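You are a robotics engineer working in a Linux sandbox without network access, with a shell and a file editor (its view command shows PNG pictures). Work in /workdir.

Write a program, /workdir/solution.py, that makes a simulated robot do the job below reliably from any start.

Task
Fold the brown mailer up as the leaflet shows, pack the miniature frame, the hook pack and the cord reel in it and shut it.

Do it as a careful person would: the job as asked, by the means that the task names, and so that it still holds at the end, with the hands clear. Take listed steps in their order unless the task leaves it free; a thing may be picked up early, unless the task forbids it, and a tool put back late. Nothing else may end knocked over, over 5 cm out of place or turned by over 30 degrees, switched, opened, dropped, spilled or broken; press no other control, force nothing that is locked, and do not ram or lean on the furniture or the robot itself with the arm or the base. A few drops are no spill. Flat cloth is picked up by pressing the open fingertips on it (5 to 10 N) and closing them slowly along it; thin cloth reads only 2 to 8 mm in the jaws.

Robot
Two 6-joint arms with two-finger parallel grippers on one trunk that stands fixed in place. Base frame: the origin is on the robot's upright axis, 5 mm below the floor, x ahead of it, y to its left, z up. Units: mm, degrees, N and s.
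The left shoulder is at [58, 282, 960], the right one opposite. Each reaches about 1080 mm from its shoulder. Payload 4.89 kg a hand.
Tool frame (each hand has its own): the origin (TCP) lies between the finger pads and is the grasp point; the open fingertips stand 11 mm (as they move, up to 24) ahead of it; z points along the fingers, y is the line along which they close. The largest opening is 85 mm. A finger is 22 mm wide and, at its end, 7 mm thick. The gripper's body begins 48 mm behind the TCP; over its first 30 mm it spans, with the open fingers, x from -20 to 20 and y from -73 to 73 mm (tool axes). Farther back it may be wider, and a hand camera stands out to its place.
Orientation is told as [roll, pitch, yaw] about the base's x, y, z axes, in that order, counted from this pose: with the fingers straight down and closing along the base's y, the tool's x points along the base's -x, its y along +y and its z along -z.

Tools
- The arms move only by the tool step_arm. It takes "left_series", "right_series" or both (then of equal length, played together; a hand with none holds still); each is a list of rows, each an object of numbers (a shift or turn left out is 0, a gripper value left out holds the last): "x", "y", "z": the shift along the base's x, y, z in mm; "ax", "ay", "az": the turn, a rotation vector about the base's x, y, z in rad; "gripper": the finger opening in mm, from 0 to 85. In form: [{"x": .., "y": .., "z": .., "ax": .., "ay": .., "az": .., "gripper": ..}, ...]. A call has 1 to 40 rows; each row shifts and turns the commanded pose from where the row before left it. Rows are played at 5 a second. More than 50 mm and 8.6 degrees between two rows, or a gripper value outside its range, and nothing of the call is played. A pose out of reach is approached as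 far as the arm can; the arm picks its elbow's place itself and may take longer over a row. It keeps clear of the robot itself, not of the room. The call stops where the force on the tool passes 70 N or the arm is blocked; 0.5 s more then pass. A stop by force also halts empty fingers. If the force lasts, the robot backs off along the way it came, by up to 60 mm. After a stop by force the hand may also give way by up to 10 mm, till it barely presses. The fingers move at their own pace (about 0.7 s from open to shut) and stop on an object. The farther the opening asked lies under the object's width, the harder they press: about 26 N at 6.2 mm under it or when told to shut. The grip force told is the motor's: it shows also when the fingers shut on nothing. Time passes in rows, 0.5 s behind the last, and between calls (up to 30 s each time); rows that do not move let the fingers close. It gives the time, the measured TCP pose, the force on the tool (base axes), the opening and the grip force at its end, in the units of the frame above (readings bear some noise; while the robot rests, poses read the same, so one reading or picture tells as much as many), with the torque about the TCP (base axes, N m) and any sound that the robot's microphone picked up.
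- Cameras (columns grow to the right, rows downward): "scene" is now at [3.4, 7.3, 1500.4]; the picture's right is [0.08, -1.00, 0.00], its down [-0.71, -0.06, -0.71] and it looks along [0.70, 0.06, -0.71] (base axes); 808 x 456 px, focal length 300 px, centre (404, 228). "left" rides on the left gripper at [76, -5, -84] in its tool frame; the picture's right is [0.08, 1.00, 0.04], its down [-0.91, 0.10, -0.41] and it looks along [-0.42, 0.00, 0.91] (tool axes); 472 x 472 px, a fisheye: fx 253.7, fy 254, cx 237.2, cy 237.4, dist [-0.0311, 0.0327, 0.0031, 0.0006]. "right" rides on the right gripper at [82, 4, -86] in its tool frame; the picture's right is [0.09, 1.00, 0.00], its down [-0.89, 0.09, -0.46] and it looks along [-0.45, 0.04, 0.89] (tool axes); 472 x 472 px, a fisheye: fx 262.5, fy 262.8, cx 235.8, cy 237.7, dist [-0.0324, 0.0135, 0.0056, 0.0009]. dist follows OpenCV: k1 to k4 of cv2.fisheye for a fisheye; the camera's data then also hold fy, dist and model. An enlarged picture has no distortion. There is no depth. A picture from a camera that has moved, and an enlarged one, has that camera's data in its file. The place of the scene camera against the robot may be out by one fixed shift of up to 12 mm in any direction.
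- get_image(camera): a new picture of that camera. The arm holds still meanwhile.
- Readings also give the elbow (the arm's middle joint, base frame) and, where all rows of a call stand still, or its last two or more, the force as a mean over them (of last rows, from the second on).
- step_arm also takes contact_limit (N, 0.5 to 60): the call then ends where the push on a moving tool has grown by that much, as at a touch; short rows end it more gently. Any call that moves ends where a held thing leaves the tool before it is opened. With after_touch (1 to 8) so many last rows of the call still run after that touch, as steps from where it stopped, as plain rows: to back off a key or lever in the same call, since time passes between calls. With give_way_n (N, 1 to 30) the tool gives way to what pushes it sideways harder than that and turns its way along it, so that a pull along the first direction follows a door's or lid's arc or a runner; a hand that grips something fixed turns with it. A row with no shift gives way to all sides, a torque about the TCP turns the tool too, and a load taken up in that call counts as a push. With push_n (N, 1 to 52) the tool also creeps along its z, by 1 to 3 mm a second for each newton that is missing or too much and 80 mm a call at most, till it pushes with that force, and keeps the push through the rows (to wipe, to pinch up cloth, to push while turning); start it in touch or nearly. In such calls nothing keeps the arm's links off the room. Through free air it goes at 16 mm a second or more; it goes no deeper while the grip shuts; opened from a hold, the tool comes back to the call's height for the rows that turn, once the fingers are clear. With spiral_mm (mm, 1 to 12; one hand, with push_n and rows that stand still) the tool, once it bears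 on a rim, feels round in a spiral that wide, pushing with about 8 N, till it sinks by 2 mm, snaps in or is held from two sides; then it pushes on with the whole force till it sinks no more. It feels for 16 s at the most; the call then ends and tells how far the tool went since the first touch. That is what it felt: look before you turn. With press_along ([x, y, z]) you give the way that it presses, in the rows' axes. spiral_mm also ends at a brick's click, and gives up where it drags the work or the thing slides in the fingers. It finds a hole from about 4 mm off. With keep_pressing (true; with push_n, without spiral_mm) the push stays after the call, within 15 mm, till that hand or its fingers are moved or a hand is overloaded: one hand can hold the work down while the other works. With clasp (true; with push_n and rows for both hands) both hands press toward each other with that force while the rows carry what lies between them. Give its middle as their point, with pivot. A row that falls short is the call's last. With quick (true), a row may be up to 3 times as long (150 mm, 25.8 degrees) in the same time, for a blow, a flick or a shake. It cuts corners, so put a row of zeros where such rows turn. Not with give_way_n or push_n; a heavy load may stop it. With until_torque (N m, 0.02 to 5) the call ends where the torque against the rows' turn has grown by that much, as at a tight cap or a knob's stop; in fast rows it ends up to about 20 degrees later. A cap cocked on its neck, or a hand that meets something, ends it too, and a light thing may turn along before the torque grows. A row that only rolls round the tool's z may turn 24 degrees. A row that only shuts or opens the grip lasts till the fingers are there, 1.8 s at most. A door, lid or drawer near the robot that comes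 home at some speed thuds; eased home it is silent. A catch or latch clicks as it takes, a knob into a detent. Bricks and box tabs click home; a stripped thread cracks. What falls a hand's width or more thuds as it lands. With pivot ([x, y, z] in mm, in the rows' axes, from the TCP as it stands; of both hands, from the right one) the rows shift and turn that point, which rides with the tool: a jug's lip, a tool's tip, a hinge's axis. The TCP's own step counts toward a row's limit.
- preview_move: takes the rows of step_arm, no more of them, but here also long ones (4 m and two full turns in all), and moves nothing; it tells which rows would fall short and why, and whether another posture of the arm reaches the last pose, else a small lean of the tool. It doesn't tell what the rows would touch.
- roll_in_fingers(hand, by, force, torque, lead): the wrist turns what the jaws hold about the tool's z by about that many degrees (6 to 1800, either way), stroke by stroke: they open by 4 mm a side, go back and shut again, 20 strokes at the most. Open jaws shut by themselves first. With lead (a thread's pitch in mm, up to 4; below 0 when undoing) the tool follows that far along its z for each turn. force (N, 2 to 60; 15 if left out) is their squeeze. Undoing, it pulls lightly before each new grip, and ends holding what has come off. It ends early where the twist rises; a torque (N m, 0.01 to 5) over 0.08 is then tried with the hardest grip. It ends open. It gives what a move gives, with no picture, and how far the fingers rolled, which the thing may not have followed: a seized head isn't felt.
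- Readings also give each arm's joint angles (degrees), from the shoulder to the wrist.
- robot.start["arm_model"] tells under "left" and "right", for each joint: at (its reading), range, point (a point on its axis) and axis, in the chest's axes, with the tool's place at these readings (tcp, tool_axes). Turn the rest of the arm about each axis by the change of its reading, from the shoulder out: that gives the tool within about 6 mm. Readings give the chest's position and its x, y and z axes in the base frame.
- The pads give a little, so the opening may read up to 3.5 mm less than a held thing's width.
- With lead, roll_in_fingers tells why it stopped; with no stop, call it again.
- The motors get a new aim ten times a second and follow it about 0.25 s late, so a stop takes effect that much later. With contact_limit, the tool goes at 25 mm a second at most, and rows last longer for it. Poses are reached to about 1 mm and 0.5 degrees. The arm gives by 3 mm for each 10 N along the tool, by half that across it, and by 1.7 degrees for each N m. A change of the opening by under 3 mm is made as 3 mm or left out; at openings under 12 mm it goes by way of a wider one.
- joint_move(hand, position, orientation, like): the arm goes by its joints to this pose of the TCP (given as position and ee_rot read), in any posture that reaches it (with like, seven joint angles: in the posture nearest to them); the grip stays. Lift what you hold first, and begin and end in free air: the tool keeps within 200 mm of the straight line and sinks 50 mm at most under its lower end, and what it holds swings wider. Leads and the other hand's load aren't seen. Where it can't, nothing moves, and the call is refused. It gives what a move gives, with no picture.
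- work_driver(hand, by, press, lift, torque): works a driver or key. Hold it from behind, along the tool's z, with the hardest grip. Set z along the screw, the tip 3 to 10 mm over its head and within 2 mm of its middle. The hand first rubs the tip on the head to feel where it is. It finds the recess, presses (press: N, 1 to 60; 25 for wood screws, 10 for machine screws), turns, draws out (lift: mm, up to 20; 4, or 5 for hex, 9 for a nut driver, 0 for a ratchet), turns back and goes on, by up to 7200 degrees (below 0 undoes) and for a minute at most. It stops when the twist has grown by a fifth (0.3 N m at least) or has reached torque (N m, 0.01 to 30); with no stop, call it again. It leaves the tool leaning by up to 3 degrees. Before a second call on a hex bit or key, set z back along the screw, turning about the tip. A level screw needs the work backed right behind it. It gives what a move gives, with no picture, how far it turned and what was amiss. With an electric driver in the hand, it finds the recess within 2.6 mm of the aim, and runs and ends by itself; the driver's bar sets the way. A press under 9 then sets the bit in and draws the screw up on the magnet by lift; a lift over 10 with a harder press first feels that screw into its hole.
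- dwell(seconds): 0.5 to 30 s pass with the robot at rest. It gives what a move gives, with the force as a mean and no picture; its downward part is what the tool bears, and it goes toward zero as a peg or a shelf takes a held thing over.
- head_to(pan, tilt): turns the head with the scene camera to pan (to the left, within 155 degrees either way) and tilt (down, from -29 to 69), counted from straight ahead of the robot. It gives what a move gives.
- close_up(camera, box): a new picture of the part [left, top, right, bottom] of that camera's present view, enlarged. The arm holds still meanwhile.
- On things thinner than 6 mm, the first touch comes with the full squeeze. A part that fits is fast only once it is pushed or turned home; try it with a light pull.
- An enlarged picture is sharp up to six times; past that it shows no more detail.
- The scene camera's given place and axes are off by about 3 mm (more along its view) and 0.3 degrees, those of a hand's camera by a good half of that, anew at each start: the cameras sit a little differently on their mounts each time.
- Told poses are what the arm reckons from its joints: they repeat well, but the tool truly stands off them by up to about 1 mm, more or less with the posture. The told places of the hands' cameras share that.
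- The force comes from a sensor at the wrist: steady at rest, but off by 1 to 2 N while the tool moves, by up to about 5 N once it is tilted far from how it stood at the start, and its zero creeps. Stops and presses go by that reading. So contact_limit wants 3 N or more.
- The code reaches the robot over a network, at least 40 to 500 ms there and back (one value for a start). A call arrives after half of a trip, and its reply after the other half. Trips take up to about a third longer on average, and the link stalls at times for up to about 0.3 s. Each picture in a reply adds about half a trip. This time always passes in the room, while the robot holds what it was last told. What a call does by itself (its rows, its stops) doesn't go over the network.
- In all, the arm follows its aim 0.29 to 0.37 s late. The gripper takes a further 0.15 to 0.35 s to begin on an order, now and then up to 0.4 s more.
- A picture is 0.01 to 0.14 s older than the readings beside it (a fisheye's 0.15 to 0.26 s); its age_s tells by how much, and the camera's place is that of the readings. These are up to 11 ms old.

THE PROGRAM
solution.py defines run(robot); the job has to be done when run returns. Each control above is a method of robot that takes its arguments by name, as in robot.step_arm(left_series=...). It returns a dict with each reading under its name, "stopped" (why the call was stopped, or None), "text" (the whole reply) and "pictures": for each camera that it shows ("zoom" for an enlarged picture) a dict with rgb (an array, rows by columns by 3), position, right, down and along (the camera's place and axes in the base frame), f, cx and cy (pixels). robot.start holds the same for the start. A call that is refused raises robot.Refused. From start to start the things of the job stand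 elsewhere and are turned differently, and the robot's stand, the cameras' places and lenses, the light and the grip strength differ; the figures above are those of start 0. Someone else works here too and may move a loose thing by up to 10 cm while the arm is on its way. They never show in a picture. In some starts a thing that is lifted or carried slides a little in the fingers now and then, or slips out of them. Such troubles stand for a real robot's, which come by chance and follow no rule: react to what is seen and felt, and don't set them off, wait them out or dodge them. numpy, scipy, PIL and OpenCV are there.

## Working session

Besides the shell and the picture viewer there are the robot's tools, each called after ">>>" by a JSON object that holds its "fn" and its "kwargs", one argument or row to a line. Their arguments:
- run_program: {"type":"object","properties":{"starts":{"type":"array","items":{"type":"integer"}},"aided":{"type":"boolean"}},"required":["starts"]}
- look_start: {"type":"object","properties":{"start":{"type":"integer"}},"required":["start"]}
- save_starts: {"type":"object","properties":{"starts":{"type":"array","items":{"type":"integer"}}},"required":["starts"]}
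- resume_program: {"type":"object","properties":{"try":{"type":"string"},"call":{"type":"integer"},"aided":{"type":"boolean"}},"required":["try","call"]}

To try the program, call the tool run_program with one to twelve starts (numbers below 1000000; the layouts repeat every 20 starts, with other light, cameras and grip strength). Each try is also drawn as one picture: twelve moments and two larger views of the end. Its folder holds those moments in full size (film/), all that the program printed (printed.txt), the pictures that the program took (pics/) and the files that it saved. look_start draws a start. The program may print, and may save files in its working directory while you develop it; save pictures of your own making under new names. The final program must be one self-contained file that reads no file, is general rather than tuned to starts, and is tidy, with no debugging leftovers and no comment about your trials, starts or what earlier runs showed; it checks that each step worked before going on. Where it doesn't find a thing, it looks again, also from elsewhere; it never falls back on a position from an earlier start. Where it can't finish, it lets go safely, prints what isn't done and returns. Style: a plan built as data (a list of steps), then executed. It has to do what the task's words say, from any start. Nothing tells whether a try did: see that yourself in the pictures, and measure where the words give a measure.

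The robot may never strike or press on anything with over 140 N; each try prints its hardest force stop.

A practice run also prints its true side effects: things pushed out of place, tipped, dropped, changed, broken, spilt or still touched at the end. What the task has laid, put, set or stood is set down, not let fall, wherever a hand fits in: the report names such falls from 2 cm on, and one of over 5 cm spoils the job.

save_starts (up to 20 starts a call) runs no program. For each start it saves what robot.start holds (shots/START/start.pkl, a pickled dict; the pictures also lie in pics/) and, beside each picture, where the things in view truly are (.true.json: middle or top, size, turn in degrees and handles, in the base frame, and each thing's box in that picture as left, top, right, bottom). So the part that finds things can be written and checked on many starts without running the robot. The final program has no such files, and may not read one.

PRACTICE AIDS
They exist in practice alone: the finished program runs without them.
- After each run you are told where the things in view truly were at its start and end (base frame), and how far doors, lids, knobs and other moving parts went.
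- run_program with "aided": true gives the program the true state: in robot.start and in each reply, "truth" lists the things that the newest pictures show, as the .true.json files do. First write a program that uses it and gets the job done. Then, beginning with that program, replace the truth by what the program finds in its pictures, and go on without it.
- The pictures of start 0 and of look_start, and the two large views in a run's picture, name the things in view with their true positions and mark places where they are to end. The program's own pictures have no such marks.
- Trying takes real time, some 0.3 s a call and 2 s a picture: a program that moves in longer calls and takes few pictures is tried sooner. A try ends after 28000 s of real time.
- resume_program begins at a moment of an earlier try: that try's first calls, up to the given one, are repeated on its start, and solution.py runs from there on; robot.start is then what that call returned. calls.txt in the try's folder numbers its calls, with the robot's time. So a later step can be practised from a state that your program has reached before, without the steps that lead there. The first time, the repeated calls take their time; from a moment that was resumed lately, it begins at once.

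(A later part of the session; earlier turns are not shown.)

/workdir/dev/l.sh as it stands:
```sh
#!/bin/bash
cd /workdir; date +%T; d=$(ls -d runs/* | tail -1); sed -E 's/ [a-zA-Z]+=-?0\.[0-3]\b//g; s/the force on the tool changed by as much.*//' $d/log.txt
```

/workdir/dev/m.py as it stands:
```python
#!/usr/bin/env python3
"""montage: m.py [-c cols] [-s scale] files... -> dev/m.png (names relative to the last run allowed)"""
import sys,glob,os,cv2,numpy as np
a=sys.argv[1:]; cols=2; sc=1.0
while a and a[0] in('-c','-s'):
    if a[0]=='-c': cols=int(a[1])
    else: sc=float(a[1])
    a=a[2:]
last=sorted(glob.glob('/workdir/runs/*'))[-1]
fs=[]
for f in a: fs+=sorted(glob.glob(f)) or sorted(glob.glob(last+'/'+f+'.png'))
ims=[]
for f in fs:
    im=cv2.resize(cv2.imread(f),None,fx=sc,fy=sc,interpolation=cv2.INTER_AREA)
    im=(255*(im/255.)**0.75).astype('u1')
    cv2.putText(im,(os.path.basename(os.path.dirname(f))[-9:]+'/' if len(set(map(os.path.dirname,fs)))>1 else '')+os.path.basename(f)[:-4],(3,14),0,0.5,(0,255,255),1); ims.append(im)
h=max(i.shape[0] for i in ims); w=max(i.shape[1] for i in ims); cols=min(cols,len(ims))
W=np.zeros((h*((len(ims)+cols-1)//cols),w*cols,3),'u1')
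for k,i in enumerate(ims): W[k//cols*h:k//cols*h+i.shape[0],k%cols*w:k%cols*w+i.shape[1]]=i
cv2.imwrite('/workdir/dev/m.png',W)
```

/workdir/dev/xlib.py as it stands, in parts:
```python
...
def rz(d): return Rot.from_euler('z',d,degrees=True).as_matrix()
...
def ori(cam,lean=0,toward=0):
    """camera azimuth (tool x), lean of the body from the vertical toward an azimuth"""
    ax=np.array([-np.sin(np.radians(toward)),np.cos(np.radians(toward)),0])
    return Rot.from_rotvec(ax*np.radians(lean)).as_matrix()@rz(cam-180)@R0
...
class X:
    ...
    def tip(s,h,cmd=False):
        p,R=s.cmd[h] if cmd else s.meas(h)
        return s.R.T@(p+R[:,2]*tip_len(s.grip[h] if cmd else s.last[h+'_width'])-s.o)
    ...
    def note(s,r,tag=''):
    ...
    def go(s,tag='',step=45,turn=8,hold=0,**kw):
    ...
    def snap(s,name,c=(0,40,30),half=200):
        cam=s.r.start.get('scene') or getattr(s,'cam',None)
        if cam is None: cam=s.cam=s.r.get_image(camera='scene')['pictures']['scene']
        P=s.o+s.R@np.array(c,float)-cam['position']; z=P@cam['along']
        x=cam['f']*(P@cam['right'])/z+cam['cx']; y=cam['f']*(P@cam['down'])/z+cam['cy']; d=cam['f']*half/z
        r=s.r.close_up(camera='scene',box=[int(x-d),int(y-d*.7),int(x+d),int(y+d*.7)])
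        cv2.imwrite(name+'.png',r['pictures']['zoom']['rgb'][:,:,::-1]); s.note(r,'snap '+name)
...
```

>>> {"fn": "run_program", "kwargs": {
  "starts": [2],
  "aided": true
}}

```text
start 2: the program ran to its end; ended at 26 s after 18 calls; force stops 0; side effects: mailer is still touched; picture: runs/009_start2/film.png
truly, at the start (base frame, mm): brown mailer middle [530.0, 49.0, 751.0], turned -65.0 degrees; miniature frame middle [613.0, 271.0, 757.0], turned -90.0 degrees; brown mailer inside top [534.0, 51.0, 752.0], turned -65.0 degrees; hook pack middle [934.0, -1.0, 758.0], turned -151.0 degrees; cord reel middle [673.0, -167.0, 758.0], turned 129.0 degrees; light switch rocker middle [902.0, 379.0, 1202.0], turned to 7.0 degrees (shut -7.0, open 7.0); brown mailer right inner wall middle [605.0, -109.0, 751.0], turned to 0.0 degrees (shut 90.0, open 0.0); brown mailer right wall top middle [592.0, -82.0, 751.0], turned to 0.0 degrees (shut 90.0, open 0.0); mailer leaflet middle [852.0, 287.0, 882.0], turned -43.0 degrees; brown mailer right outer wall middle [579.0, -55.0, 751.0], turned to -0.0 degrees (shut 90.0, open 0.0); brown mailer right back ear middle [651.0, -16.0, 751.0], turned to 0.0 degrees (shut 90.0, open 0.0); brown mailer right front ear middle [503.0, -85.0, 751.0], turned to -0.0 degrees (shut 90.0, open 0.0); brown mailer left lid wing middle [639.0, 206.0, 751.0], turned to 0.0 degrees (shut 90.0, open 0.0); brown mailer right lid wing middle [721.0, 32.0, 751.0], turned to 0.0 degrees (shut 90.0, open 0.0); brown mailer left back ear middle [557.0, 183.0, 751.0], turned to 0.0 degrees (shut 90.0, open 0.0); door lever middle [626.0, 685.0, 1030.0], turned to -0.0 degrees (shut 0.0, open 40.0)
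truly, at the end (base frame, mm): brown mailer middle [533.0, 51.0, 751.0], turned -63.0 degrees; miniature frame middle [611.0, 275.0, 757.0], turned -89.0 degrees; brown mailer inside top [537.0, 53.0, 752.0], turned -63.0 degrees; hook pack middle [934.0, -1.0, 758.0], turned -151.0 degrees; cord reel middle [673.0, -167.0, 758.0], turned 129.0 degrees; brown mailer left outer wall middle [481.0, 153.0, 751.0], turned to 0.0 degrees (shut 90.0, open 0.0); brown mailer right front ear middle [509.0, -84.0, 754.0], turned to 0.0 degrees (shut 90.0, open 0.0); brown mailer left wall top middle [468.0, 180.0, 751.0], turned to -0.0 degrees (shut 90.0, open 0.0); brown mailer front wall middle [459.0, 14.0, 754.0], turned to 6.4 degrees (shut 90.0, open 0.0); brown mailer right outer wall middle [585.0, -52.0, 751.0], turned to 0.0 degrees (shut 90.0, open 0.0); brown mailer left front ear middle [411.0, 112.0, 754.0], turned to 0.0 degrees (shut 90.0, open 0.0); brown mailer left back ear middle [557.0, 185.0, 751.0], turned to 0.0 degrees (shut 90.0, open 0.0); brown mailer left inner wall middle [455.0, 206.0, 751.0], turned to -0.0 degrees (shut 90.0, open 0.0); brown mailer right wall top middle [598.0, -79.0, 751.0], turned to 0.0 degrees (shut 90.0, open 0.0); brown mailer back wall middle [607.0, 88.0, 751.0], turned to -0.0 degrees (shut 90.0, open 0.0); brown mailer right inner wall middle [611.0, -105.0, 751.0], turned to -0.0 degrees (shut 90.0, open 0.0)
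truly, parts that move: light switch rocker turns from -7 (shut) to 7 (open) degrees: 7 at the start, 7 to 7 on the way, 7 at the end; brown mailer right inner wall turns from 90 (shut) to 0 (open) degrees: 0 at the start, 0 to 0 on the way, -0 at the end; brown mailer right wall top turns from 90 (shut) to 0 (open) degrees: 0 at the start, 0 to 0 on the way, 0 at the end; brown mailer right outer wall turns from 90 (shut) to 0 (open) degrees: -0 at the start, -0 to -0 on the way, 0 at the end; brown mailer right back ear turns from 90 (shut) to 0 (open) degrees: 0 at the start, 0 to 0 on the way, 0 at the end; brown mailer right front ear turns from 90 (shut) to 0 (open) degrees: -0 at the start, -0 to -0 on the way, 0 at the end; brown mailer left lid wing turns from 90 (shut) to 0 (open) degrees: 0 at the start, 0 to 0 on the way, 0 at the end; brown mailer right lid wing turns from 90 (shut) to 0 (open) degrees: 0 at the start, 0 to 0 on the way, 0 at the end
```

```bash
cd /workdir && dev/l.sh; dev/m.py -c 2 -s 0.9 'g?'
```

```text
02:52:37
[2] over L(-150.6 -0.6 200.5|1.2 -0.1 -0.1|85.2) R(99.6 0.3 199.7|0.2 -2.9 -0.5|0.0) box [0. 0. 2.] -65.0 0 
[4] snap g1 L(-150.6 -0.6 200.5|1.2 -0.1 -0.1|85.2) R(99.6 0.3 199.7|0.2 -2.9 -0.5|0.0) box [0. 0. 2.] -65.0 0 
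[5] snap g2 L(-150.6 -0.6 200.5|1.2 -0.1 -0.1|85.2) R(99.6 0.3 199.7|0.2 -2.9 -0.5|0.0) box [0. 0. 2.] -65.0 0 
[6] over L(-61.2 -0.3 101.6|0.9 -0.5 1.1|70.3) R(60.5 -75.5 100.3|0.5 -0.3 0.1|85.2) box [0. 0. 2.] -65.0 0 
[7] snap g3 L(-61.2 -0.3 101.6|0.9 -0.5 1.1|70.3) R(60.5 -75.5 100.3|0.5 -0.3 0.1|85.2) box [0. 0. 2.] -65.0 0 
[8] down L(-61.3 -0.6 14.9|1.2 -0.9 1.3|70.3) R(60.2 -75.2 19.9|0.5 -0.7 0.2|85.2) box [0. 0. 2.] -65.0 0 
[9] hold L(-61.5 -0.4 8.8|0.1 -4.5 36.2|73.2) R(60.2 -75.5 20.3|0.8 -0.0 -0.1|85.2) box [0. 0. 2.] -65.0 0 
[10] touchR L(-61.5 -0.5 8.9|-0.0 -4.7 39.0|73.7) R(60.4 -75.5 5.8|0.4 -0.7 -0.5|85.2) box [0. 0. 2.] -65.0 0 ['stopped in row 10 (right hand): 
[11] pre L(-61.4 -0.4 8.9|0.1 -4.5 38.6|73.7) R(59.7 -65.5 5.5|-0.1 -5.4 0.6|85.2) box [0. 0. 2.] -65.0 0 
[12] pre L(-61.6 -0.0 8.9|-0.3 -3.8 39.0|73.7) R(60.2 -63.8 5.6|1.7 -7.1 0.5|85.7) box [0. 1. 2.] -64.0 0 
[13] pre L(-61.8 0.2 8.9|-0.1 -3.0 38.9|73.7) R(60.5 -63.0 5.4|3.5 -9.3 1.6|85.7) box [-0.  2.  2.] -64.0 0 
[14] pre L(-61.5 0.6 9.1|-0.3 -2.1 38.5|73.7) R(60.9 -61.9 5.2|2.9 -11.3 2.8|85.7) box [-0.  2.  2.] -64.0 0 
[15] arc6 L(-61.6 0.7 9.1|-0.4 -1.9 38.6|73.7) R(60.8 -61.0 10.0|4.1 -10.2 -1.3|85.7) F=5.1 box [-0.  2.  2.] -64.0 0 
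[16] arc12 L(-61.6 0.9 9.1|-0.6 -1.5 38.6|73.7) R(61.1 -60.4 14.6|4.3 -9.9 -2.2|85.7) F=10.2 box [0. 3. 2.] -63.0 0 
[17] arc18 L(-61.6 0.9 9.1|-0.6 -1.3 38.5|73.7) R(60.5 -58.5 20.5|5.1 -9.3 -2.6|85.7) F=15.9 box [-1.  4.  2.] -63.0 0 
[18] arc25 L(-61.7 1.0 9.1|-0.4 -1.1 38.3|73.7) R(60.6 -55.9 26.8|2.2 -7.8 -1.6|85.7) F=22.9 box [-1.  4.  2.] -63.0 0 
[19] arc35 L(-61.6 1.1 9.0|-0.3 -1.4 38.8|73.7) R(59.8 -48.2 36.1|0.2 -0.3 -0.7|85.2) F=6.4 box [-1.  4.  2.] -63.0 0 
```

View /workdir/dev/m.png

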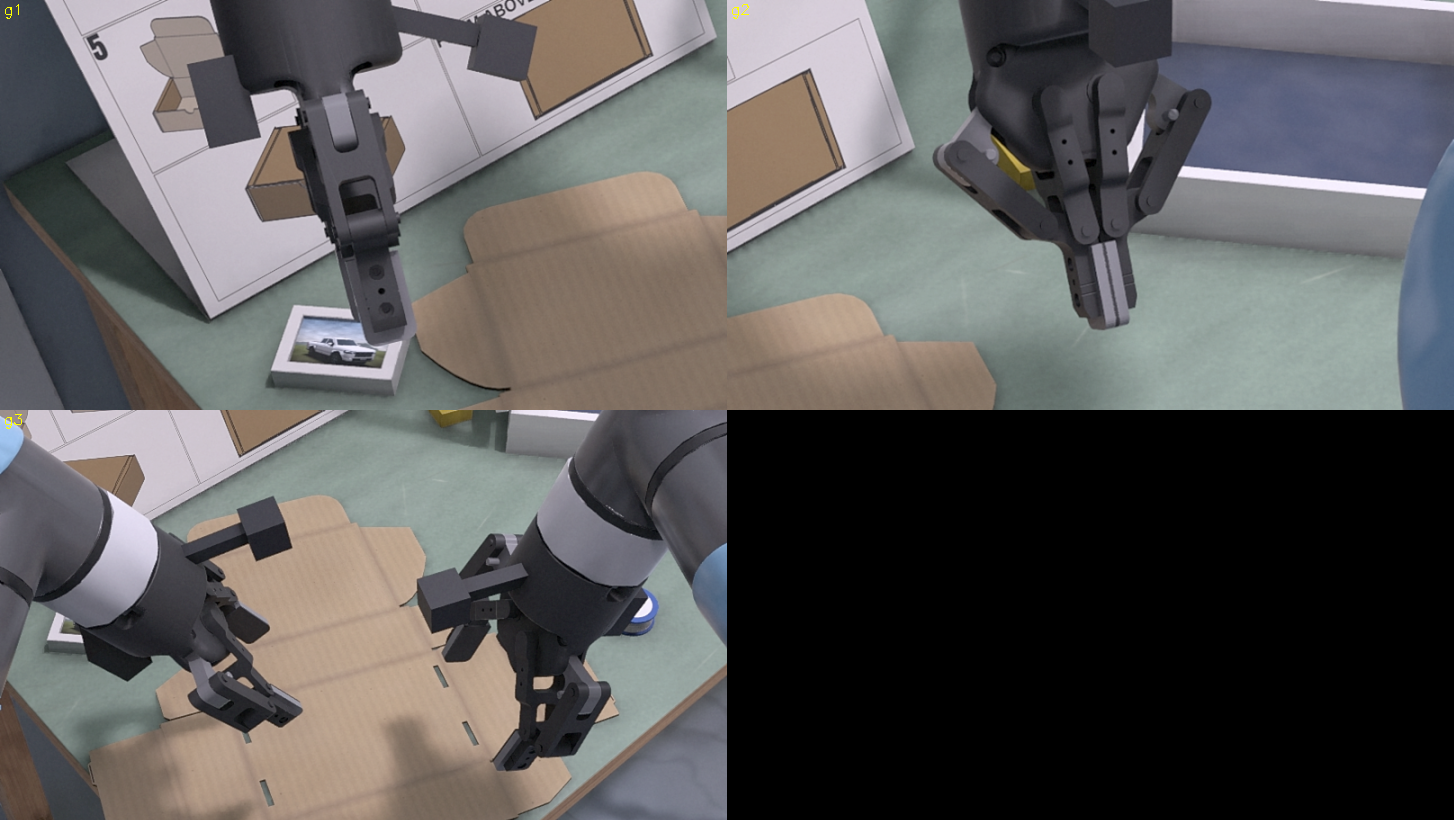

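```bash
cd /workdir
cat > dev/e1.py <<'EOF'
def ry(d): return Rot.from_euler('y',d,degrees=True).as_matrix()
def rx(d): return Rot.from_euler('x',d,degrees=True).as_matrix()
def run(robot):
    x=X(robot)
    H=ori(-45,35,135)
    W0=ori(-90); A=W0.T@np.array([-7,11,0])
    def at(p,roll,lean,yaw):
        W=rx(lean)@ry(roll)@rz(yaw)@W0
        return (np.array(p)-W@A,W,0)
    u=25
    x.go('over',left=((-25,10,100),H,40),right=at((u,-116,100),0,0,-8))
    x.go('down',left=((-25,10,14),H),right=at((u,-116,5),0,0,-8))
    x.go('hold',left=((-25,10,14),H),hold=3,push_n=30,keep_pressing=True,press_along=[0,0,-1])
    x.go('touchR',right=at((u,-116,-10),0,0,-8),contact_limit=4,step=2)
    z=x.tip('right')[2]
    def arc(a,r): return (u,-56.4-r*np.cos(np.radians(a)),z+r*np.sin(np.radians(a)))
    x.go('pre',right=at(arc(0,49),0,0,-8),hold=2,step=4)
    for a,r,roll,lean,yaw in ((4,49,8,0,-8),(8,49,24,4,-4),(12,49,32,10,3),(20,49,32,15,3),(30,49,32,20,3),(45,49,32,20,3),(60,49,32,20,3)):
        x.go(f'arc{a}',right=at(arc(a,r),roll,lean,yaw),hold=2,step=12)
        if x.truth['brown mailer front wall']['now']<a-15: return
    def face(a,r): return np.array(arc(a,r))+[0,-1.5,1.5]
    B=W0.T@np.array([7,11,0]); A=B
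    x.go('back',right=at(face(20,55),32,20,0),hold=1,step=15)
    for a in (90,105,120):
        x.go(f'push{a}',right=[at(face(60,42),32,20,0),at(face(a,42),32,20,0)],hold=2,step=10)
        x.go('back',right=at(face(50,50),32,20,0),hold=1,step=15)
    x.note(robot.dwell(seconds=3),'dwell')
    x.note(robot.dwell(seconds=10),'dwell')
    x.snap('a')
EOF
cat dev/xlib.py dev/e1.py > solution.py
```

```text
(no output)
```

>>> {"fn": "run_program", "kwargs": {
  "starts": [2],
  "aided": true
}}

```text
start 2: the program ran to its end; ended at 16 s after 9 calls; force stops 0; side effects: mailer is still touched; picture: runs/010_start2/film.png
truly, at the start (base frame, mm): brown mailer middle [530.0, 49.0, 751.0], turned -65.0 degrees; miniature frame middle [613.0, 271.0, 757.0], turned -90.0 degrees; brown mailer inside top [534.0, 51.0, 752.0], turned -65.0 degrees; hook pack middle [934.0, -1.0, 758.0], turned -151.0 degrees; cord reel middle [673.0, -167.0, 758.0], turned 129.0 degrees; light switch rocker middle [902.0, 379.0, 1202.0], turned to 7.0 degrees (shut -7.0, open 7.0); brown mailer right inner wall middle [605.0, -109.0, 751.0], turned to 0.0 degrees (shut 90.0, open 0.0); brown mailer right wall top middle [592.0, -82.0, 751.0], turned to 0.0 degrees (shut 90.0, open 0.0); mailer leaflet middle [852.0, 287.0, 882.0], turned -43.0 degrees; brown mailer right outer wall middle [579.0, -55.0, 751.0], turned to -0.0 degrees (shut 90.0, open 0.0); brown mailer right back ear middle [651.0, -16.0, 751.0], turned to 0.0 degrees (shut 90.0, open 0.0); brown mailer right front ear middle [503.0, -85.0, 751.0], turned to -0.0 degrees (shut 90.0, open 0.0); brown mailer left lid wing middle [639.0, 206.0, 751.0], turned to 0.0 degrees (shut 90.0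, open 0.0); brown mailer right lid wing middle [721.0, 32.0, 751.0], turned to 0.0 degrees (shut 90.0, open 0.0); brown mailer left back ear middle [557.0, 183.0, 751.0], turned to 0.0 degrees (shut 90.0, open 0.0); door lever middle [626.0, 685.0, 1030.0], turned to -0.0 degrees (shut 0.0, open 40.0)
truly, at the end (base frame, mm): brown mailer middle [531.0, 49.0, 751.0], turned -65.0 degrees; miniature frame middle [613.0, 271.0, 757.0], turned -90.0 degrees; brown mailer inside top [535.0, 51.0, 752.0], turned -65.0 degrees; hook pack middle [934.0, -1.0, 758.0], turned -151.0 degrees; cord reel middle [673.0, -167.0, 758.0], turned 129.0 degrees; brown mailer front wall middle [456.0, 14.0, 751.0], turned to 0.0 degrees (shut 90.0, open 0.0); brown mailer back wall middle [606.0, 85.0, 751.0], turned to 0.0 degrees (shut 90.0, open 0.0); brown mailer right front ear middle [505.0, -85.0, 751.0], turned to 0.0 degrees (shut 90.0, open 0.0); brown mailer left outer wall middle [482.0, 153.0, 751.0], turned to 0.0 degrees (shut 90.0, open 0.0); brown mailer left back ear middle [558.0, 183.0, 751.0], turned to 0.0 degrees (shut 90.0, open 0.0); brown mailer left wall top middle [469.0, 180.0, 751.0], turned to -0.0 degrees (shut 90.0, open 0.0); brown mailer left front ear middle [410.0, 113.0, 751.0], turned to 0.0 degrees (shut 90.0, open 0.0); brown mailer right outer wall middle [581.0, -55.0, 751.0], turned to 0.0 degrees (shut 90.0, open 0.0); brown mailer left inner wall middle [456.0, 206.0, 751.0], turned to -0.0 degrees (shut 90.0, open 0.0); brown mailer lid middle [680.0, 120.0, 751.0], turned to -0.0 degrees (shut 90.0, open 0.0); brown mailer right back ear middle [652.0, -15.0, 751.0], turned to 0.0 degrees (shut 90.0, open 0.0)
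truly, parts that move: light switch rocker turns from -7 (shut) to 7 (open) degrees: 7 at the start, 7 to 7 on the way, 7 at the end; brown mailer right inner wall turns from 90 (shut) to 0 (open) degrees: 0 at the start, 0 to 0 on the way, 0 at the end; brown mailer right wall top turns from 90 (shut) to 0 (open) degrees: 0 at the start, 0 to 0 on the way, 0 at the end; brown mailer right outer wall turns from 90 (shut) to 0 (open) degrees: -0 at the start, -0 to -0 on the way, 0 at the end; brown mailer right back ear turns from 90 (shut) to 0 (open) degrees: 0 at the start, 0 to 0 on the way, 0 at the end; brown mailer right front ear turns from 90 (shut) to 0 (open) degrees: -0 at the start, -0 to -0 on the way, 0 at the end; brown mailer left lid wing turns from 90 (shut) to 0 (open) degrees: 0 at the start, 0 to 0 on the way, 0 at the end; brown mailer right lid wing turns from 90 (shut) to 0 (open) degrees: 0 at the start, 0 to 0 on the way, 0 at the end
```

```bash
cd /workdir && dev/l.sh
```

```text
02:55:24
[2] over L(-25.2 9.5 100.5|1.5 -0.9 0.3|39.6) R(30.5 -128.0 100.4|0.2 -0.3 0.3|0.0) box [0. 0. 2.] -65.0 0 
[3] down L(-24.9 10.2 14.7|1.3 -0.5 -0.1|39.6) R(30.1 -128.0 4.6|-0.0 -0.3 -0.3|0.0) box [0. 0. 2.] -65.0 0 
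[4] hold L(-24.8 10.5 8.9|-0.8 -4.7 28.2|40.8) R(30.1 -128.5 5.0|-0.4 -0.5 0.0|0.0) box [0. 0. 2.] -65.0 0 
[5] touchR L(-24.9 10.5 8.8|-1.0 -5.0 31.5|41.3) R(30.3 -127.9 -0.5|-0.5 -0.4 -0.2|0.0) box [0. 0. 2.] -65.0 0 ['stopped in row 6 (right hand): 
[6] pre L(-24.8 10.5 8.8|-0.9 -4.7 30.8|41.3) R(29.9 -119.7 -0.3|-0.2 -8.1 1.4|0.0) box [0. 0. 2.] -65.0 0 
[7] arc4 L(-24.7 11.2 9.0|-1.0 -4.2 30.3|41.3) R(30.3 -117.6 2.8|0.1 -1.9 1.8|0.0) box [0. 1. 2.] -65.0 0 
[8] arc8 L(-24.7 11.2 9.0|-0.6 -4.0 30.1|41.3) R(29.9 -116.0 3.3|-1.0 -2.8 3.8|0.0) box [0. 1. 2.] -65.0 0 
[9] arc12 L(-24.7 11.2 9.0|-0.9 -4.2 30.2|41.3) R(31.2 -114.4 4.0|0.3 -2.1 2.5|0.0) box [0. 1. 2.] -65.0 0 
[10] arc20 L(-24.7 11.2 9.0|-0.6 -4.4 30.5|41.3) R(30.9 -111.8 8.6|0.9 -0.4 -0.6|0.0) box [0. 1. 2.] -65.0 0 
```

```bash
cd /workdir && cat > dev/e1.py <<'EOF'
def ry(d): return Rot.from_euler('y',d,degrees=True).as_matrix()
def rx(d): return Rot.from_euler('x',d,degrees=True).as_matrix()
def run(robot):
    x=X(robot)
    H=ori(-90,35,180)
    W0=ori(180); A=W0.T@np.array([-11,-42.5,0])
    def at(p,roll,lean,yaw):
        W=rx(lean)@ry(roll)@rz(yaw)@W0
        return (np.array(p)-W@A,W,85)
    u=20
    x.go('over',left=((-35,10,100),H,0),right=at((u,-116,100),0,2.5,-5))
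    x.go('down',left=((-35,10,10),H),right=at((u,-116,5),0,2.5,-5))
    x.go('hold',left=((-35,10,10),H),hold=3,push_n=30,keep_pressing=True,press_along=[0,0,-1])
    x.go('touchR',right=at((u,-116,-10),0,2.5,-5),contact_limit=4,step=2)
    z=x.tip('right')[2]-1.85
    def arc(a,r): return (u,-56.4-r*np.cos(np.radians(a)),z+r*np.sin(np.radians(a)))
    x.go('pre',right=at(arc(0,49),0,2.5,-5),hold=2,step=4)
    for a,r,roll,lean,yaw in ((4,49,6,3,-5),(8,48.5,16,6,-3),(12,48,25,10,0),(20,48,25,15,0),(30,48,25,20,0),(45,48,25,20,0),(60,48,25,20,0)):
        x.go(f'arc{a}',right=at(arc(a,r),roll,lean,yaw),hold=2,step=12)
        if x.truth['brown mailer front wall']['now']<a-15: return
    def face(a,r): return np.array(arc(a,r))+[20,-1.5,1.5]
    B=W0.T@np.array([11,-42.5,0]); A=B
    x.go('back',right=at(face(20,55),25,20,0),hold=1,step=15)
    for a in (90,105,120):
        x.go(f'push{a}',right=[at(face(60,42),25,20,0),at(face(a,42),25,20,0)],hold=2,step=10)
        x.go('back',right=at(face(50,50),25,20,0),hold=1,step=15)
    x.note(robot.dwell(seconds=3),'dwell')
    x.note(robot.dwell(seconds=10),'dwell')
    x.snap('a')
EOF
cat dev/xlib.py dev/e1.py > solution.py
```

```text
(no output)
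```

>>> {"fn": "run_program", "kwargs": {
  "starts": [2],
  "aided": true
}}

```text
start 2: the program ran to its end; ended at 48 s after 23 calls; force stops 0; side effects: mailer is still touched; picture: runs/011_start2/film.png
truly, at the start (base frame, mm): brown mailer middle [530.0, 49.0, 751.0], turned -65.0 degrees; miniature frame middle [613.0, 271.0, 757.0], turned -90.0 degrees; brown mailer inside top [534.0, 51.0, 752.0], turned -65.0 degrees; hook pack middle [934.0, -1.0, 758.0], turned -151.0 degrees; cord reel middle [673.0, -167.0, 758.0], turned 129.0 degrees; light switch rocker middle [902.0, 379.0, 1202.0], turned to 7.0 degrees (shut -7.0, open 7.0); brown mailer right inner wall middle [605.0, -109.0, 751.0], turned to 0.0 degrees (shut 90.0, open 0.0); brown mailer right wall top middle [592.0, -82.0, 751.0], turned to 0.0 degrees (shut 90.0, open 0.0); mailer leaflet middle [852.0, 287.0, 882.0], turned -43.0 degrees; brown mailer right outer wall middle [579.0, -55.0, 751.0], turned to -0.0 degrees (shut 90.0, open 0.0); brown mailer right back ear middle [651.0, -16.0, 751.0], turned to 0.0 degrees (shut 90.0, open 0.0); brown mailer right front ear middle [503.0, -85.0, 751.0], turned to -0.0 degrees (shut 90.0, open 0.0); brown mailer left lid wing middle [639.0, 206.0, 751.0], turned to 0.0 degrees (shut 90.0, open 0.0); brown mailer right lid wing middle [721.0, 32.0, 751.0], turned to 0.0 degrees (shut 90.0, open 0.0); brown mailer left back ear middle [557.0, 183.0, 751.0], turned to 0.0 degrees (shut 90.0, open 0.0); door lever middle [626.0, 685.0, 1030.0], turned to -0.0 degrees (shut 0.0, open 40.0)
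truly, at the end (base frame, mm): brown mailer middle [534.0, 50.0, 751.0], turned -63.0 degrees; miniature frame middle [611.0, 275.0, 757.0], turned -88.0 degrees; brown mailer inside top [538.0, 52.0, 752.0], turned -63.0 degrees; hook pack middle [934.0, -1.0, 758.0], turned -151.0 degrees; cord reel middle [673.0, -167.0, 758.0], turned 129.0 degrees; brown mailer front wall middle [462.0, 14.0, 762.0], turned to 24.0 degrees (shut 90.0, open 0.0); brown mailer left outer wall middle [482.0, 153.0, 751.0], turned to 0.1 degrees (shut 90.0, open 0.0); brown mailer back wall middle [608.0, 88.0, 751.0], turned to 0.0 degrees (shut 90.0, open 0.0); brown mailer left back ear middle [557.0, 185.0, 751.0], turned to 0.1 degrees (shut 90.0, open 0.0); brown mailer right front ear middle [513.0, -83.0, 761.0], turned to 0.0 degrees (shut 90.0, open 0.0); brown mailer left wall top middle [469.0, 180.0, 751.0], turned to -0.0 degrees (shut 90.0, open 0.0); brown mailer left front ear middle [414.0, 112.0, 761.0], turned to -0.0 degrees (shut 90.0, open 0.0); brown mailer right outer wall middle [586.0, -52.0, 751.0], turned to 0.0 degrees (shut 90.0, open 0.0); brown mailer left inner wall middle [455.0, 206.0, 751.0], turned to -0.0 degrees (shut 90.0, open 0.0); brown mailer right wall top middle [600.0, -79.0, 751.0], turned to -0.0 degrees (shut 90.0, open 0.0); brown mailer left lid wing middle [638.0, 211.0, 751.0], turned to 0.0 degrees (shut 90.0, open 0.0)
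truly, parts that move: light switch rocker turns from -7 (shut) to 7 (open) degrees: 7 at the start, 7 to 7 on the way, 7 at the end; brown mailer right inner wall turns from 90 (shut) to 0 (open) degrees: 0 at the start, 0 to 0 on the way, -0 at the end; brown mailer right wall top turns from 90 (shut) to 0 (open) degrees: 0 at the start, 0 to 0 on the way, -0 at the end; brown mailer right outer wall turns from 90 (shut) to 0 (open) degrees: -0 at the start, -0 to -0 on the way, 0 at the end; brown mailer right back ear turns from 90 (shut) to 0 (open) degrees: 0 at the start, 0 to 0 on the way, 0 at the end; brown mailer right front ear turns from 90 (shut) to 0 (open) degrees: -0 at the start, -0 to -0 on the way, 0 at the end; brown mailer left lid wing turns from 90 (shut) to 0 (open) degrees: 0 at the start, 0 to 0 on the way, 0 at the end; brown mailer right lid wing turns from 90 (shut) to 0 (open) degrees: 0 at the start, 0 to 0 on the way, 0 at the end
```

```bash
cd /workdir && dev/l.sh
```

```text
02:58:53
[2] over L(-34.6 9.1 100.1|1.1 -0.5 1.4|0.0) R(33.9 -74.6 101.2|-0.0 0.2 -0.2|85.2) box [0. 0. 2.] -65.0 0 
[3] down L(-35.4 9.6 9.8|1.1 -0.7 1.2|0.0) R(34.3 -73.5 6.8|-0.3 0.0 0.4|85.2) box [0. 0. 2.] -65.0 0 
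[4] hold L(-35.5 9.4 4.6|-0.7 -3.8 27.1|0.0) R(34.3 -74.1 6.8|-0.2 -0.7 0.6|85.2) box [0. 0. 2.] -65.0 0 
[5] touchR L(-35.5 9.5 4.6|-0.3 -4.2 29.9|0.0) R(33.8 -74.4 1.8|0.5 -0.4 0.5|85.2) box [0. 0. 2.] -65.0 0 ['stopped in row 5 (right hand): 
[6] pre L(-35.5 9.5 4.6|-0.5 -3.9 29.3|0.0) R(34.9 -66.8 1.6|-0.1 -8.1 1.3|85.2) box [0. 0. 2.] -65.0 0 
[7] arc4 L(-35.7 9.9 4.6|-0.8 -3.1 29.4|0.0) R(34.9 -65.9 2.8|-0.4 -6.2 -0.9|85.2) F=2.5 box [0. 1. 2.] -65.0 0 
[8] arc8 L(-35.9 10.2 4.5|-0.9 -2.6 28.8|0.0) R(33.2 -64.3 6.6|-0.1 -6.4 -0.4|85.2) F=5.7 box [0. 1. 2.] -64.0 0 
[9] arc12 L(-36.0 10.6 4.5|-1.8 -1.6 28.6|0.0) R(31.2 -63.4 12.3|2.4 -8.2 -0.6|85.7) F=6.9 box [-0.  2.  2.] -64.0 0 
[10] arc20 L(-35.7 10.9 4.7|-1.6 -0.4 28.5|0.0) R(31.5 -62.5 21.7|4.3 -9.1 -2.9|85.7) F=13.1 box [0. 3. 2.] -64.0 0 
[11] arc30 L(-35.8 11.4 4.7|-1.8 0.9 28.3|0.0) R(31.7 -60.0 32.6|5.9 -9.4 -2.4|85.7) F=21.7 box [1. 4. 2.] -63.0 0 
[12] arc45 L(-36.1 12.0 4.4|-4.0 2.6 30.4|0.0) R(32.0 -52.6 44.6|5.3 -12.3 3.1|85.7) F=36.9 box [-0.  4.  2.] -63.0 0 
[13] arc60 L(-36.1 12.0 4.4|-4.1 2.6 30.6|0.0) R(31.0 -41.7 52.4|0.8 -8.7 2.5|85.7) F=52.9 box [-0.  4.  2.] -63.0 0 
[14] back L(-36.1 12.0 4.4|-4.0 2.0 30.8|0.0) R(30.2 -71.3 38.7|0.7 0.8 0.2|85.2) F=24.1 box [-0.  4.  2.] -63.0 0 
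[15] push90 L(-36.0 11.9 4.4|-3.7 2.0 30.9|0.0) R(30.5 -19.8 61.9|0.8 0.2 -0.9|85.2) F=24.1 box [-0.  4.  2.] -63.0 0 
[16] back L(-36.0 11.9 4.4|-3.7 2.2 30.8|0.0) R(30.9 -51.7 58.7|0.8 -0.0 -0.6|85.2) F=24.1 box [-0.  4.  2.] -63.0 0 
[17] push105 L(-36.0 11.9 4.4|-3.5 1.9 30.8|0.0) R(30.6 -9.0 60.9|1.4 -0.5 -0.2|85.2) F=24.1 box [-0.  4.  2.] -63.0 0 
[18] back L(-36.0 11.9 4.4|-3.7 2.0 30.8|0.0) R(30.0 -51.6 58.2|0.4 0.5 -0.3|85.2) F=24.1 box [-0.  4.  2.] -63.0 0 
[19] push120 L(-35.9 11.8 4.5|-3.4 1.7 30.8|0.0) R(30.3 0.9 56.3|1.6 -0.1 -0.8|85.2) F=24.1 box [-0.  4.  2.] -63.0 0 
[20] back L(-35.9 11.8 4.4|-3.5 1.7 30.6|0.0) R(30.3 -51.9 58.5|0.9 -0.4 -0.6|85.2) F=24.1 box [-0.  4.  2.] -63.0 0 
[21] dwell L(-35.9 11.8 4.5|-3.5 1.8 30.9|0.0) R(30.4 -51.8 58.5|0.8 -0.4 -0.8|85.2) F=24.0 box [-0.  4.  2.] -63.0 0 
[22] dwell L(-35.7 11.7 4.5|-3.2 1.7 30.8|0.0) R(30.4 -51.8 58.5|0.9 -0.4 -0.8|85.2) F=24.0 box [1. 4. 2.] -63.0 0 
[24] snap a L(-35.7 11.7 4.5|-3.2 1.7 30.8|0.0) R(30.4 -51.8 58.5|0.9 -0.4 -0.8|85.2) F=24.0 box [1. 4. 2.] -63.0 0 
```

```bash
cd /workdir && cat > dev/e1.py <<'EOF'
def ry(d): return Rot.from_euler('y',d,degrees=True).as_matrix()
def rx(d): return Rot.from_euler('x',d,degrees=True).as_matrix()
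def run(robot):
    x=X(robot,[534,50,749,-63])
    W0=ori(180); A=W0.T@np.array([11,-42.5,0])
    def at(p,roll,lean,yaw):
        W=rx(lean)@ry(roll)@rz(yaw)@W0
        return (np.array(p)-W@A,W,85)
    def face(a,r): return np.array((45,-57.9-r*np.cos(np.radians(a)),1+r*np.sin(np.radians(a))))
    F=lambda: x.truth['brown mailer front wall']['now']
    lo=55
    for a in (80,100,115,130,130,150):
        lean=20 if a<140 else 25
        x.go(f'push{a}',right=[at(face(b,36),25,lean,0) for b in np.linspace(lo,a,4)],hold=2,step=15)
        lo=max(F()-55,45)
        x.go('back',right=[at(face(b,36),25,20,0) for b in np.linspace(a,lo,4)]+[at(face(lo,36)-[0,15,0],25,20,0)],hold=1,step=20)
    x.snap('a')
EOF
cat dev/xlib.py dev/e1.py > solution.py
```

```text
(no output)
```

>>> {"fn": "resume_program", "kwargs": {
  "try": "011_start2",
  "call": 12,
  "aided": true
}}

```text
start 2: the program ran to its end; ended at 43 s after 14 calls; force stops 0; side effects: mailer is still touched; picture: runs/012_start2/film.png
truly, at the start (base frame, mm): brown mailer middle [530.0, 49.0, 751.0], turned -65.0 degrees; miniature frame middle [613.0, 271.0, 757.0], turned -90.0 degrees; brown mailer inside top [534.0, 51.0, 752.0], turned -65.0 degrees; hook pack middle [934.0, -1.0, 758.0], turned -151.0 degrees; cord reel middle [673.0, -167.0, 758.0], turned 129.0 degrees; light switch rocker middle [902.0, 379.0, 1202.0], turned to 7.0 degrees (shut -7.0, open 7.0); brown mailer right inner wall middle [605.0, -109.0, 751.0], turned to 0.0 degrees (shut 90.0, open 0.0); brown mailer right wall top middle [592.0, -82.0, 751.0], turned to 0.0 degrees (shut 90.0, open 0.0); mailer leaflet middle [852.0, 287.0, 882.0], turned -43.0 degrees; brown mailer right outer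 wall middle [579.0, -55.0, 751.0], turned to -0.0 degrees (shut 90.0, open 0.0); brown mailer right back ear middle [651.0, -16.0, 751.0], turned to 0.0 degrees (shut 90.0, open 0.0); brown mailer right front ear middle [503.0, -85.0, 751.0], turned to -0.0 degrees (shut 90.0, open 0.0); brown mailer left lid wing middle [639.0, 206.0, 751.0], turned to 0.0 degrees (shut 90.0, open 0.0); brown mailer right lid wing middle [721.0, 32.0, 751.0], turned to 0.0 degrees (shut 90.0, open 0.0); brown mailer left back ear middle [557.0, 183.0, 751.0], turned to 0.0 degrees (shut 90.0, open 0.0); door lever middle [626.0, 685.0, 1030.0], turned to -0.0 degrees (shut 0.0, open 40.0)
truly, at the end (base frame, mm): brown mailer middle [534.0, 51.0, 751.0], turned -63.0 degrees; miniature frame middle [611.0, 275.0, 757.0], turned -88.0 degrees; brown mailer inside top [538.0, 52.0, 752.0], turned -63.0 degrees; hook pack middle [934.0, -1.0, 758.0], turned -151.0 degrees; cord reel middle [673.0, -167.0, 758.0], turned 129.0 degrees; brown mailer front wall middle [479.0, 22.0, 776.0], turned to 77.3 degrees (shut 90.0, open 0.0); brown mailer left outer wall middle [482.0, 153.0, 751.0], turned to 0.0 degrees (shut 90.0, open 0.0); brown mailer right front ear middle [527.0, -76.0, 775.0], turned to -5.2 degrees (shut 90.0, open 0.0); brown mailer back wall middle [608.0, 88.0, 751.0], turned to 0.0 degrees (shut 90.0, open 0.0); brown mailer left front ear middle [427.0, 119.0, 775.0], turned to -5.2 degrees (shut 90.0, open 0.0); brown mailer left back ear middle [557.0, 185.0, 751.0], turned to 0.1 degrees (shut 90.0, open 0.0); brown mailer left wall top middle [469.0, 180.0, 751.0], turned to -0.0 degrees (shut 90.0, open 0.0); brown mailer right outer wall middle [586.0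, -52.0, 751.0], turned to 0.0 degrees (shut 90.0, open 0.0); brown mailer left inner wall middle [455.0, 206.0, 751.0], turned to -0.0 degrees (shut 90.0, open 0.0); brown mailer right wall top middle [600.0, -79.0, 751.0], turned to -0.0 degrees (shut 90.0, open 0.0); brown mailer right back ear middle [657.0, -10.0, 751.0], turned to 0.0 degrees (shut 90.0, open 0.0)
truly, parts that move: light switch rocker turns from -7 (shut) to 7 (open) degrees: 7 at the start, 7 to 7 on the way, 7 at the end; brown mailer right inner wall turns from 90 (shut) to 0 (open) degrees: 0 at the start, 0 to 0 on the way, -0 at the end; brown mailer right wall top turns from 90 (shut) to 0 (open) degrees: 0 at the start, 0 to 0 on the way, -0 at the end; brown mailer right outer wall turns from 90 (shut) to 0 (open) degrees: -0 at the start, -0 to -0 on the way, 0 at the end; brown mailer right back ear turns from 90 (shut) to 0 (open) degrees: 0 at the start, 0 to 0 on the way, 0 at the end; brown mailer right front ear turns from 90 (shut) to 0 (open) degrees: -0 at the start, -17.8 to -0 on the way, -5.2 at the end; brown mailer left lid wing turns from 90 (shut) to 0 (open) degrees: 0 at the start, 0 to 0 on the way, 0 at the end; brown mailer right lid wing turns from 90 (shut) to 0 (open) degrees: 0 at the start, 0 to 0 on the way, 0 at the end
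```

```bash
cd /workdir && dev/l.sh
```

```text
03:00:41
[2] push80 L(-36.5 8.9 4.3|-3.7 2.4 30.7|0.0) R(34.5 -24.6 54.2|1.4 -5.1 -0.4|85.2) F=79.2 box [-1.  0.  2.] -63.0 0 
[3] back L(-36.4 8.9 4.3|-3.7 2.6 30.9|0.0) R(34.5 -57.6 44.9|1.1 0.2 -1.0|85.2) F=39.0 box [-1.  0.  2.] -63.0 0 
[4] push100 L(-36.4 8.9 4.3|-3.5 2.4 30.8|0.0) R(34.4 -11.8 54.7|1.0 -5.5 -1.4|85.2) F=99.6 box [-1.  0.  2.] -63.0 0 
[5] back L(-36.4 8.9 4.3|-3.3 2.5 30.8|0.0) R(34.2 -57.2 45.0|1.3 -0.1 -0.6|85.2) F=50.0 box [-1.  0.  2.] -63.0 0 
[6] push115 L(-36.4 8.9 4.3|-3.7 2.2 30.5|0.0) R(34.7 -2.9 52.1|1.0 -4.2 0.5|85.2) F=114.3 box [-1.  0.  2.] -63.0 0 
[7] back L(-36.3 8.8 4.4|-1.1 1.7 30.8|0.0) R(34.5 -50.2 50.1|1.0 -0.1 -1.0|85.2) F=58.0 box [-1.  0.  2.] -63.0 0 
[8] push130 L(-36.3 8.8 4.4|-1.2 1.4 31.0|0.0) R(34.4 5.4 46.8|0.7 -3.4 1.1|85.2) F=130.3 box [-1.  0.  2.] -63.0 0 
[9] back L(-36.3 8.8 4.4|-1.1 1.2 30.9|0.0) R(34.7 -40.9 54.5|0.8 -0.1 -0.7|85.2) F=67.0 box [-1.  0.  2.] -63.0 0 
[10] push130 L(-36.3 8.8 4.4|-1.0 1.4 30.8|0.0) R(34.8 5.4 47.0|0.6 -2.8 2.6|85.2) F=130.3 box [-1.  0.  2.] -63.0 0 
[11] back L(-36.2 8.7 4.4|-0.9 1.3 31.0|0.0) R(34.9 -41.0 54.7|1.3 0.7 -0.2|85.2) F=70.7 box [-1.  0.  2.] -63.0 0 
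[12] push150 L(-36.2 8.8 4.4|-0.8 1.9 30.5|0.0) R(35.0 9.8 44.5|1.2 -10.6 9.8|85.7) F=143.3 eLF=-17.8 eRF=-17.8 box [-1.  0.  2.] -63.0 0 
[13] back L(-36.2 8.7 4.4|-0.9 1.3 30.8|0.0) R(34.4 -32.8 55.6|1.0 0.0 -0.6|85.2) F=77.4 eLF=-5.2 eRF=-5.2 box [-1.  0.  2.] -63.0 0 
[15] snap a L(-36.2 8.7 4.4|-0.9 1.3 30.8|0.0) R(34.4 -32.8 55.6|1.0 0.0 -0.6|85.2) F=77.3 eLF=-5.2 eRF=-5.2 box [-1.  0.  2.] -63.0 0 
```

```bash
cd /workdir
cat > dev/e1.py <<'EOF'
def ry(d): return Rot.from_euler('y',d,degrees=True).as_matrix()
def rx(d): return Rot.from_euler('x',d,degrees=True).as_matrix()
def run(robot):
    x=X(robot,[534,50,749,-63])
    W0=ori(180); A=W0.T@np.array([11,-42.5,0])
    def at(p,roll,lean,yaw):
        W=rx(lean)@ry(roll)@rz(yaw)@W0
        return (np.array(p)-W@A,W,85)
    def face(a,r=36): return at(np.array((45,-57.9-r*np.cos(np.radians(a)),1+r*np.sin(np.radians(a)))),25,20,0)
    def sweep(a,b): return [face(c) for c in np.linspace(a,b,5)[1:]]
    x.go('once',right=sweep(55,128)+sweep(128,55),step=25)
    for i in range(4): x.go('again',right=sweep(55,128)+sweep(128,55),step=25)
    x.go('half x4',right=sweep(55,128)+[face(113),face(98),face(113),face(128)]*4+sweep(128,55),step=25)
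    for T in (5,20):
        x.go('in',right=sweep(55,128),step=25,hold=2)
        x.note(robot.dwell(seconds=T),f'dwell{T}')
        x.go('out',right=sweep(128,55),step=25)
    x.go('again x4',right=(sweep(55,128)+sweep(128,55))*4,step=25)
    x.note(robot.dwell(seconds=10),f'dwell')
EOF
cat dev/xlib.py dev/e1.py > solution.py
```

```text
(no output)
```

>>> {"fn": "resume_program", "kwargs": {
  "try": "011_start2",
  "call": 12,
  "aided": true
}}

```text
start 2: the program ran to its end; ended at 88 s after 14 calls; force stops 0; side effects: mailer is still touched; picture: runs/013_start2/film.png
truly, at the start (base frame, mm): brown mailer middle [530.0, 49.0, 751.0], turned -65.0 degrees; miniature frame middle [613.0, 271.0, 757.0], turned -90.0 degrees; brown mailer inside top [534.0, 51.0, 752.0], turned -65.0 degrees; hook pack middle [934.0, -1.0, 758.0], turned -151.0 degrees; cord reel middle [673.0, -167.0, 758.0], turned 129.0 degrees; light switch rocker middle [902.0, 379.0, 1202.0], turned to 7.0 degrees (shut -7.0, open 7.0); brown mailer right inner wall middle [605.0, -109.0, 751.0], turned to 0.0 degrees (shut 90.0, open 0.0); brown mailer right wall top middle [592.0, -82.0, 751.0], turned to 0.0 degrees (shut 90.0, open 0.0); mailer leaflet middle [852.0, 287.0, 882.0], turned -43.0 degrees; brown mailer right outer wall middle [579.0, -55.0, 751.0], turned to -0.0 degrees (shut 90.0, open 0.0); brown mailer right back ear middle [651.0, -16.0, 751.0], turned to 0.0 degrees (shut 90.0, open 0.0); brown mailer right front ear middle [503.0, -85.0, 751.0], turned to -0.0 degrees (shut 90.0, open 0.0); brown mailer left lid wing middle [639.0, 206.0, 751.0], turned to 0.0 degrees (shut 90.0, open 0.0); brown mailer right lid wing middle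 [721.0, 32.0, 751.0], turned to 0.0 degrees (shut 90.0, open 0.0); brown mailer left back ear middle [557.0, 183.0, 751.0], turned to 0.0 degrees (shut 90.0, open 0.0); door lever middle [626.0, 685.0, 1030.0], turned to -0.0 degrees (shut 0.0, open 40.0)
truly, at the end (base frame, mm): brown mailer middle [534.0, 50.0, 751.0], turned -63.0 degrees; miniature frame middle [611.0, 275.0, 757.0], turned -88.0 degrees; brown mailer inside top [538.0, 52.0, 752.0], turned -63.0 degrees; hook pack middle [934.0, -1.0, 758.0], turned -151.0 degrees; cord reel middle [673.0, -167.0, 758.0], turned 129.0 degrees; brown mailer front wall middle [478.0, 22.0, 776.0], turned to 75.3 degrees (shut 90.0, open 0.0); brown mailer left outer wall middle [482.0, 153.0, 751.0], turned to 0.1 degrees (shut 90.0, open 0.0); brown mailer right front ear middle [528.0, -76.0, 775.0], turned to 0.0 degrees (shut 90.0, open 0.0); brown mailer back wall middle [608.0, 88.0, 751.0], turned to 0.0 degrees (shut 90.0, open 0.0); brown mailer left front ear middle [428.0, 120.0, 775.0], turned to 0.0 degrees (shut 90.0, open 0.0); brown mailer left back ear middle [557.0, 185.0, 751.0], turned to 0.1 degrees (shut 90.0, open 0.0); brown mailer left wall top middle [469.0, 179.0, 751.0], turned to -0.0 degrees (shut 90.0, open 0.0); brown mailer right outer wall middle [586.0, -52.0, 751.0], turned to 0.0 degrees (shut 90.0, open 0.0); brown mailer left inner wall middle [455.0, 206.0, 751.0], turned to -0.0 degrees (shut 90.0, open 0.0); brown mailer right wall top middle [600.0, -79.0, 751.0], turned to -0.0 degrees (shut 90.0, open 0.0); brown mailer right inner wall middle [613.0, -105.0, 751.0], turned to -0.0 degrees (shut 90.0, open 0.0)
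truly, parts that move: light switch rocker turns from -7 (shut) to 7 (open) degrees: 7 at the start, 7 to 7 on the way, 7 at the end; brown mailer right inner wall turns from 90 (shut) to 0 (open) degrees: 0 at the start, 0 to 0 on the way, -0 at the end; brown mailer right wall top turns from 90 (shut) to 0 (open) degrees: 0 at the start, 0 to 0 on the way, -0 at the end; brown mailer right outer wall turns from 90 (shut) to 0 (open) degrees: -0 at the start, -0 to -0 on the way, 0 at the end; brown mailer right back ear turns from 90 (shut) to 0 (open) degrees: 0 at the start, 0 to 0 on the way, 0 at the end; brown mailer right front ear turns from 90 (shut) to 0 (open) degrees: -0 at the start, -0 to -0 on the way, 0 at the end; brown mailer left lid wing turns from 90 (shut) to 0 (open) degrees: 0 at the start, 0 to 0 on the way, 0 at the end; brown mailer right lid wing turns from 90 (shut) to 0 (open) degrees: 0 at the start, 0 to 0 on the way, 0 at the end
```

```bash
cd /workdir && dev/l.sh | sed -E 's/ L\([^)]*\)//'
```

```text
03:02:59
[2] once R(34.8 -38.0 49.2|1.3 -0.2 -0.9|85.2) F=61.1 box [-1.  0.  2.] -63.0 0 
[3] again R(34.9 -37.6 49.5|0.4 0.1 0.3|85.2) F=61.6 box [-1.  0.  2.] -63.0 0 
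[4] again R(34.7 -37.2 48.6|0.2 0.4 -0.3|85.2) F=61.8 box [-1.  0.  2.] -63.0 0 
[5] again R(34.3 -37.6 48.7|0.6 0.7 0.0|85.2) F=61.5 box [-1.  0.  2.] -63.0 0 
[6] again R(34.4 -37.3 49.0|1.1 0.2 -0.1|85.2) F=61.8 box [-1.  0.  2.] -63.0 0 
[7] half x4 R(34.5 -37.6 49.1|0.9 0.4 -1.5|85.2) F=65.2 box [-1.  0.  2.] -63.0 0 
[8] in R(34.8 4.7 48.0|1.1 -3.4 1.8|85.2) F=128.6 box [-1.  0.  2.] -63.0 0 
[9] dwell5 R(34.8 4.8 48.0|1.3 -3.4 1.7|85.2) F=128.9 box [-1.  0.  2.] -63.0 0 
[10] out R(34.4 -37.7 48.7|1.2 -0.1 -0.5|85.2) F=75.3 box [-1.  0.  2.] -63.0 0 
[11] in R(34.3 4.4 48.3|0.0 -3.5 2.7|85.2) F=127.7 box [-1.  0.  2.] -63.0 0 
[12] dwell20 R(34.3 4.5 48.3|0.2 -3.1 2.3|85.2) F=127.7 box [0. 0. 2.] -63.0 0 
[13] out R(34.7 -37.2 49.0|1.2 -0.4 -0.1|85.2) F=75.3 box [0. 0. 2.] -63.0 0 
[14] again x4 R(34.4 -37.3 49.0|0.4 0.2 -0.9|85.2) F=75.3 box [0. 0. 2.] -63.0 0 
[15] dwell R(34.4 -37.1 49.1|0.3 0.5 -0.9|85.2) F=75.3 box [0. 0. 2.] -63.0 0 
```

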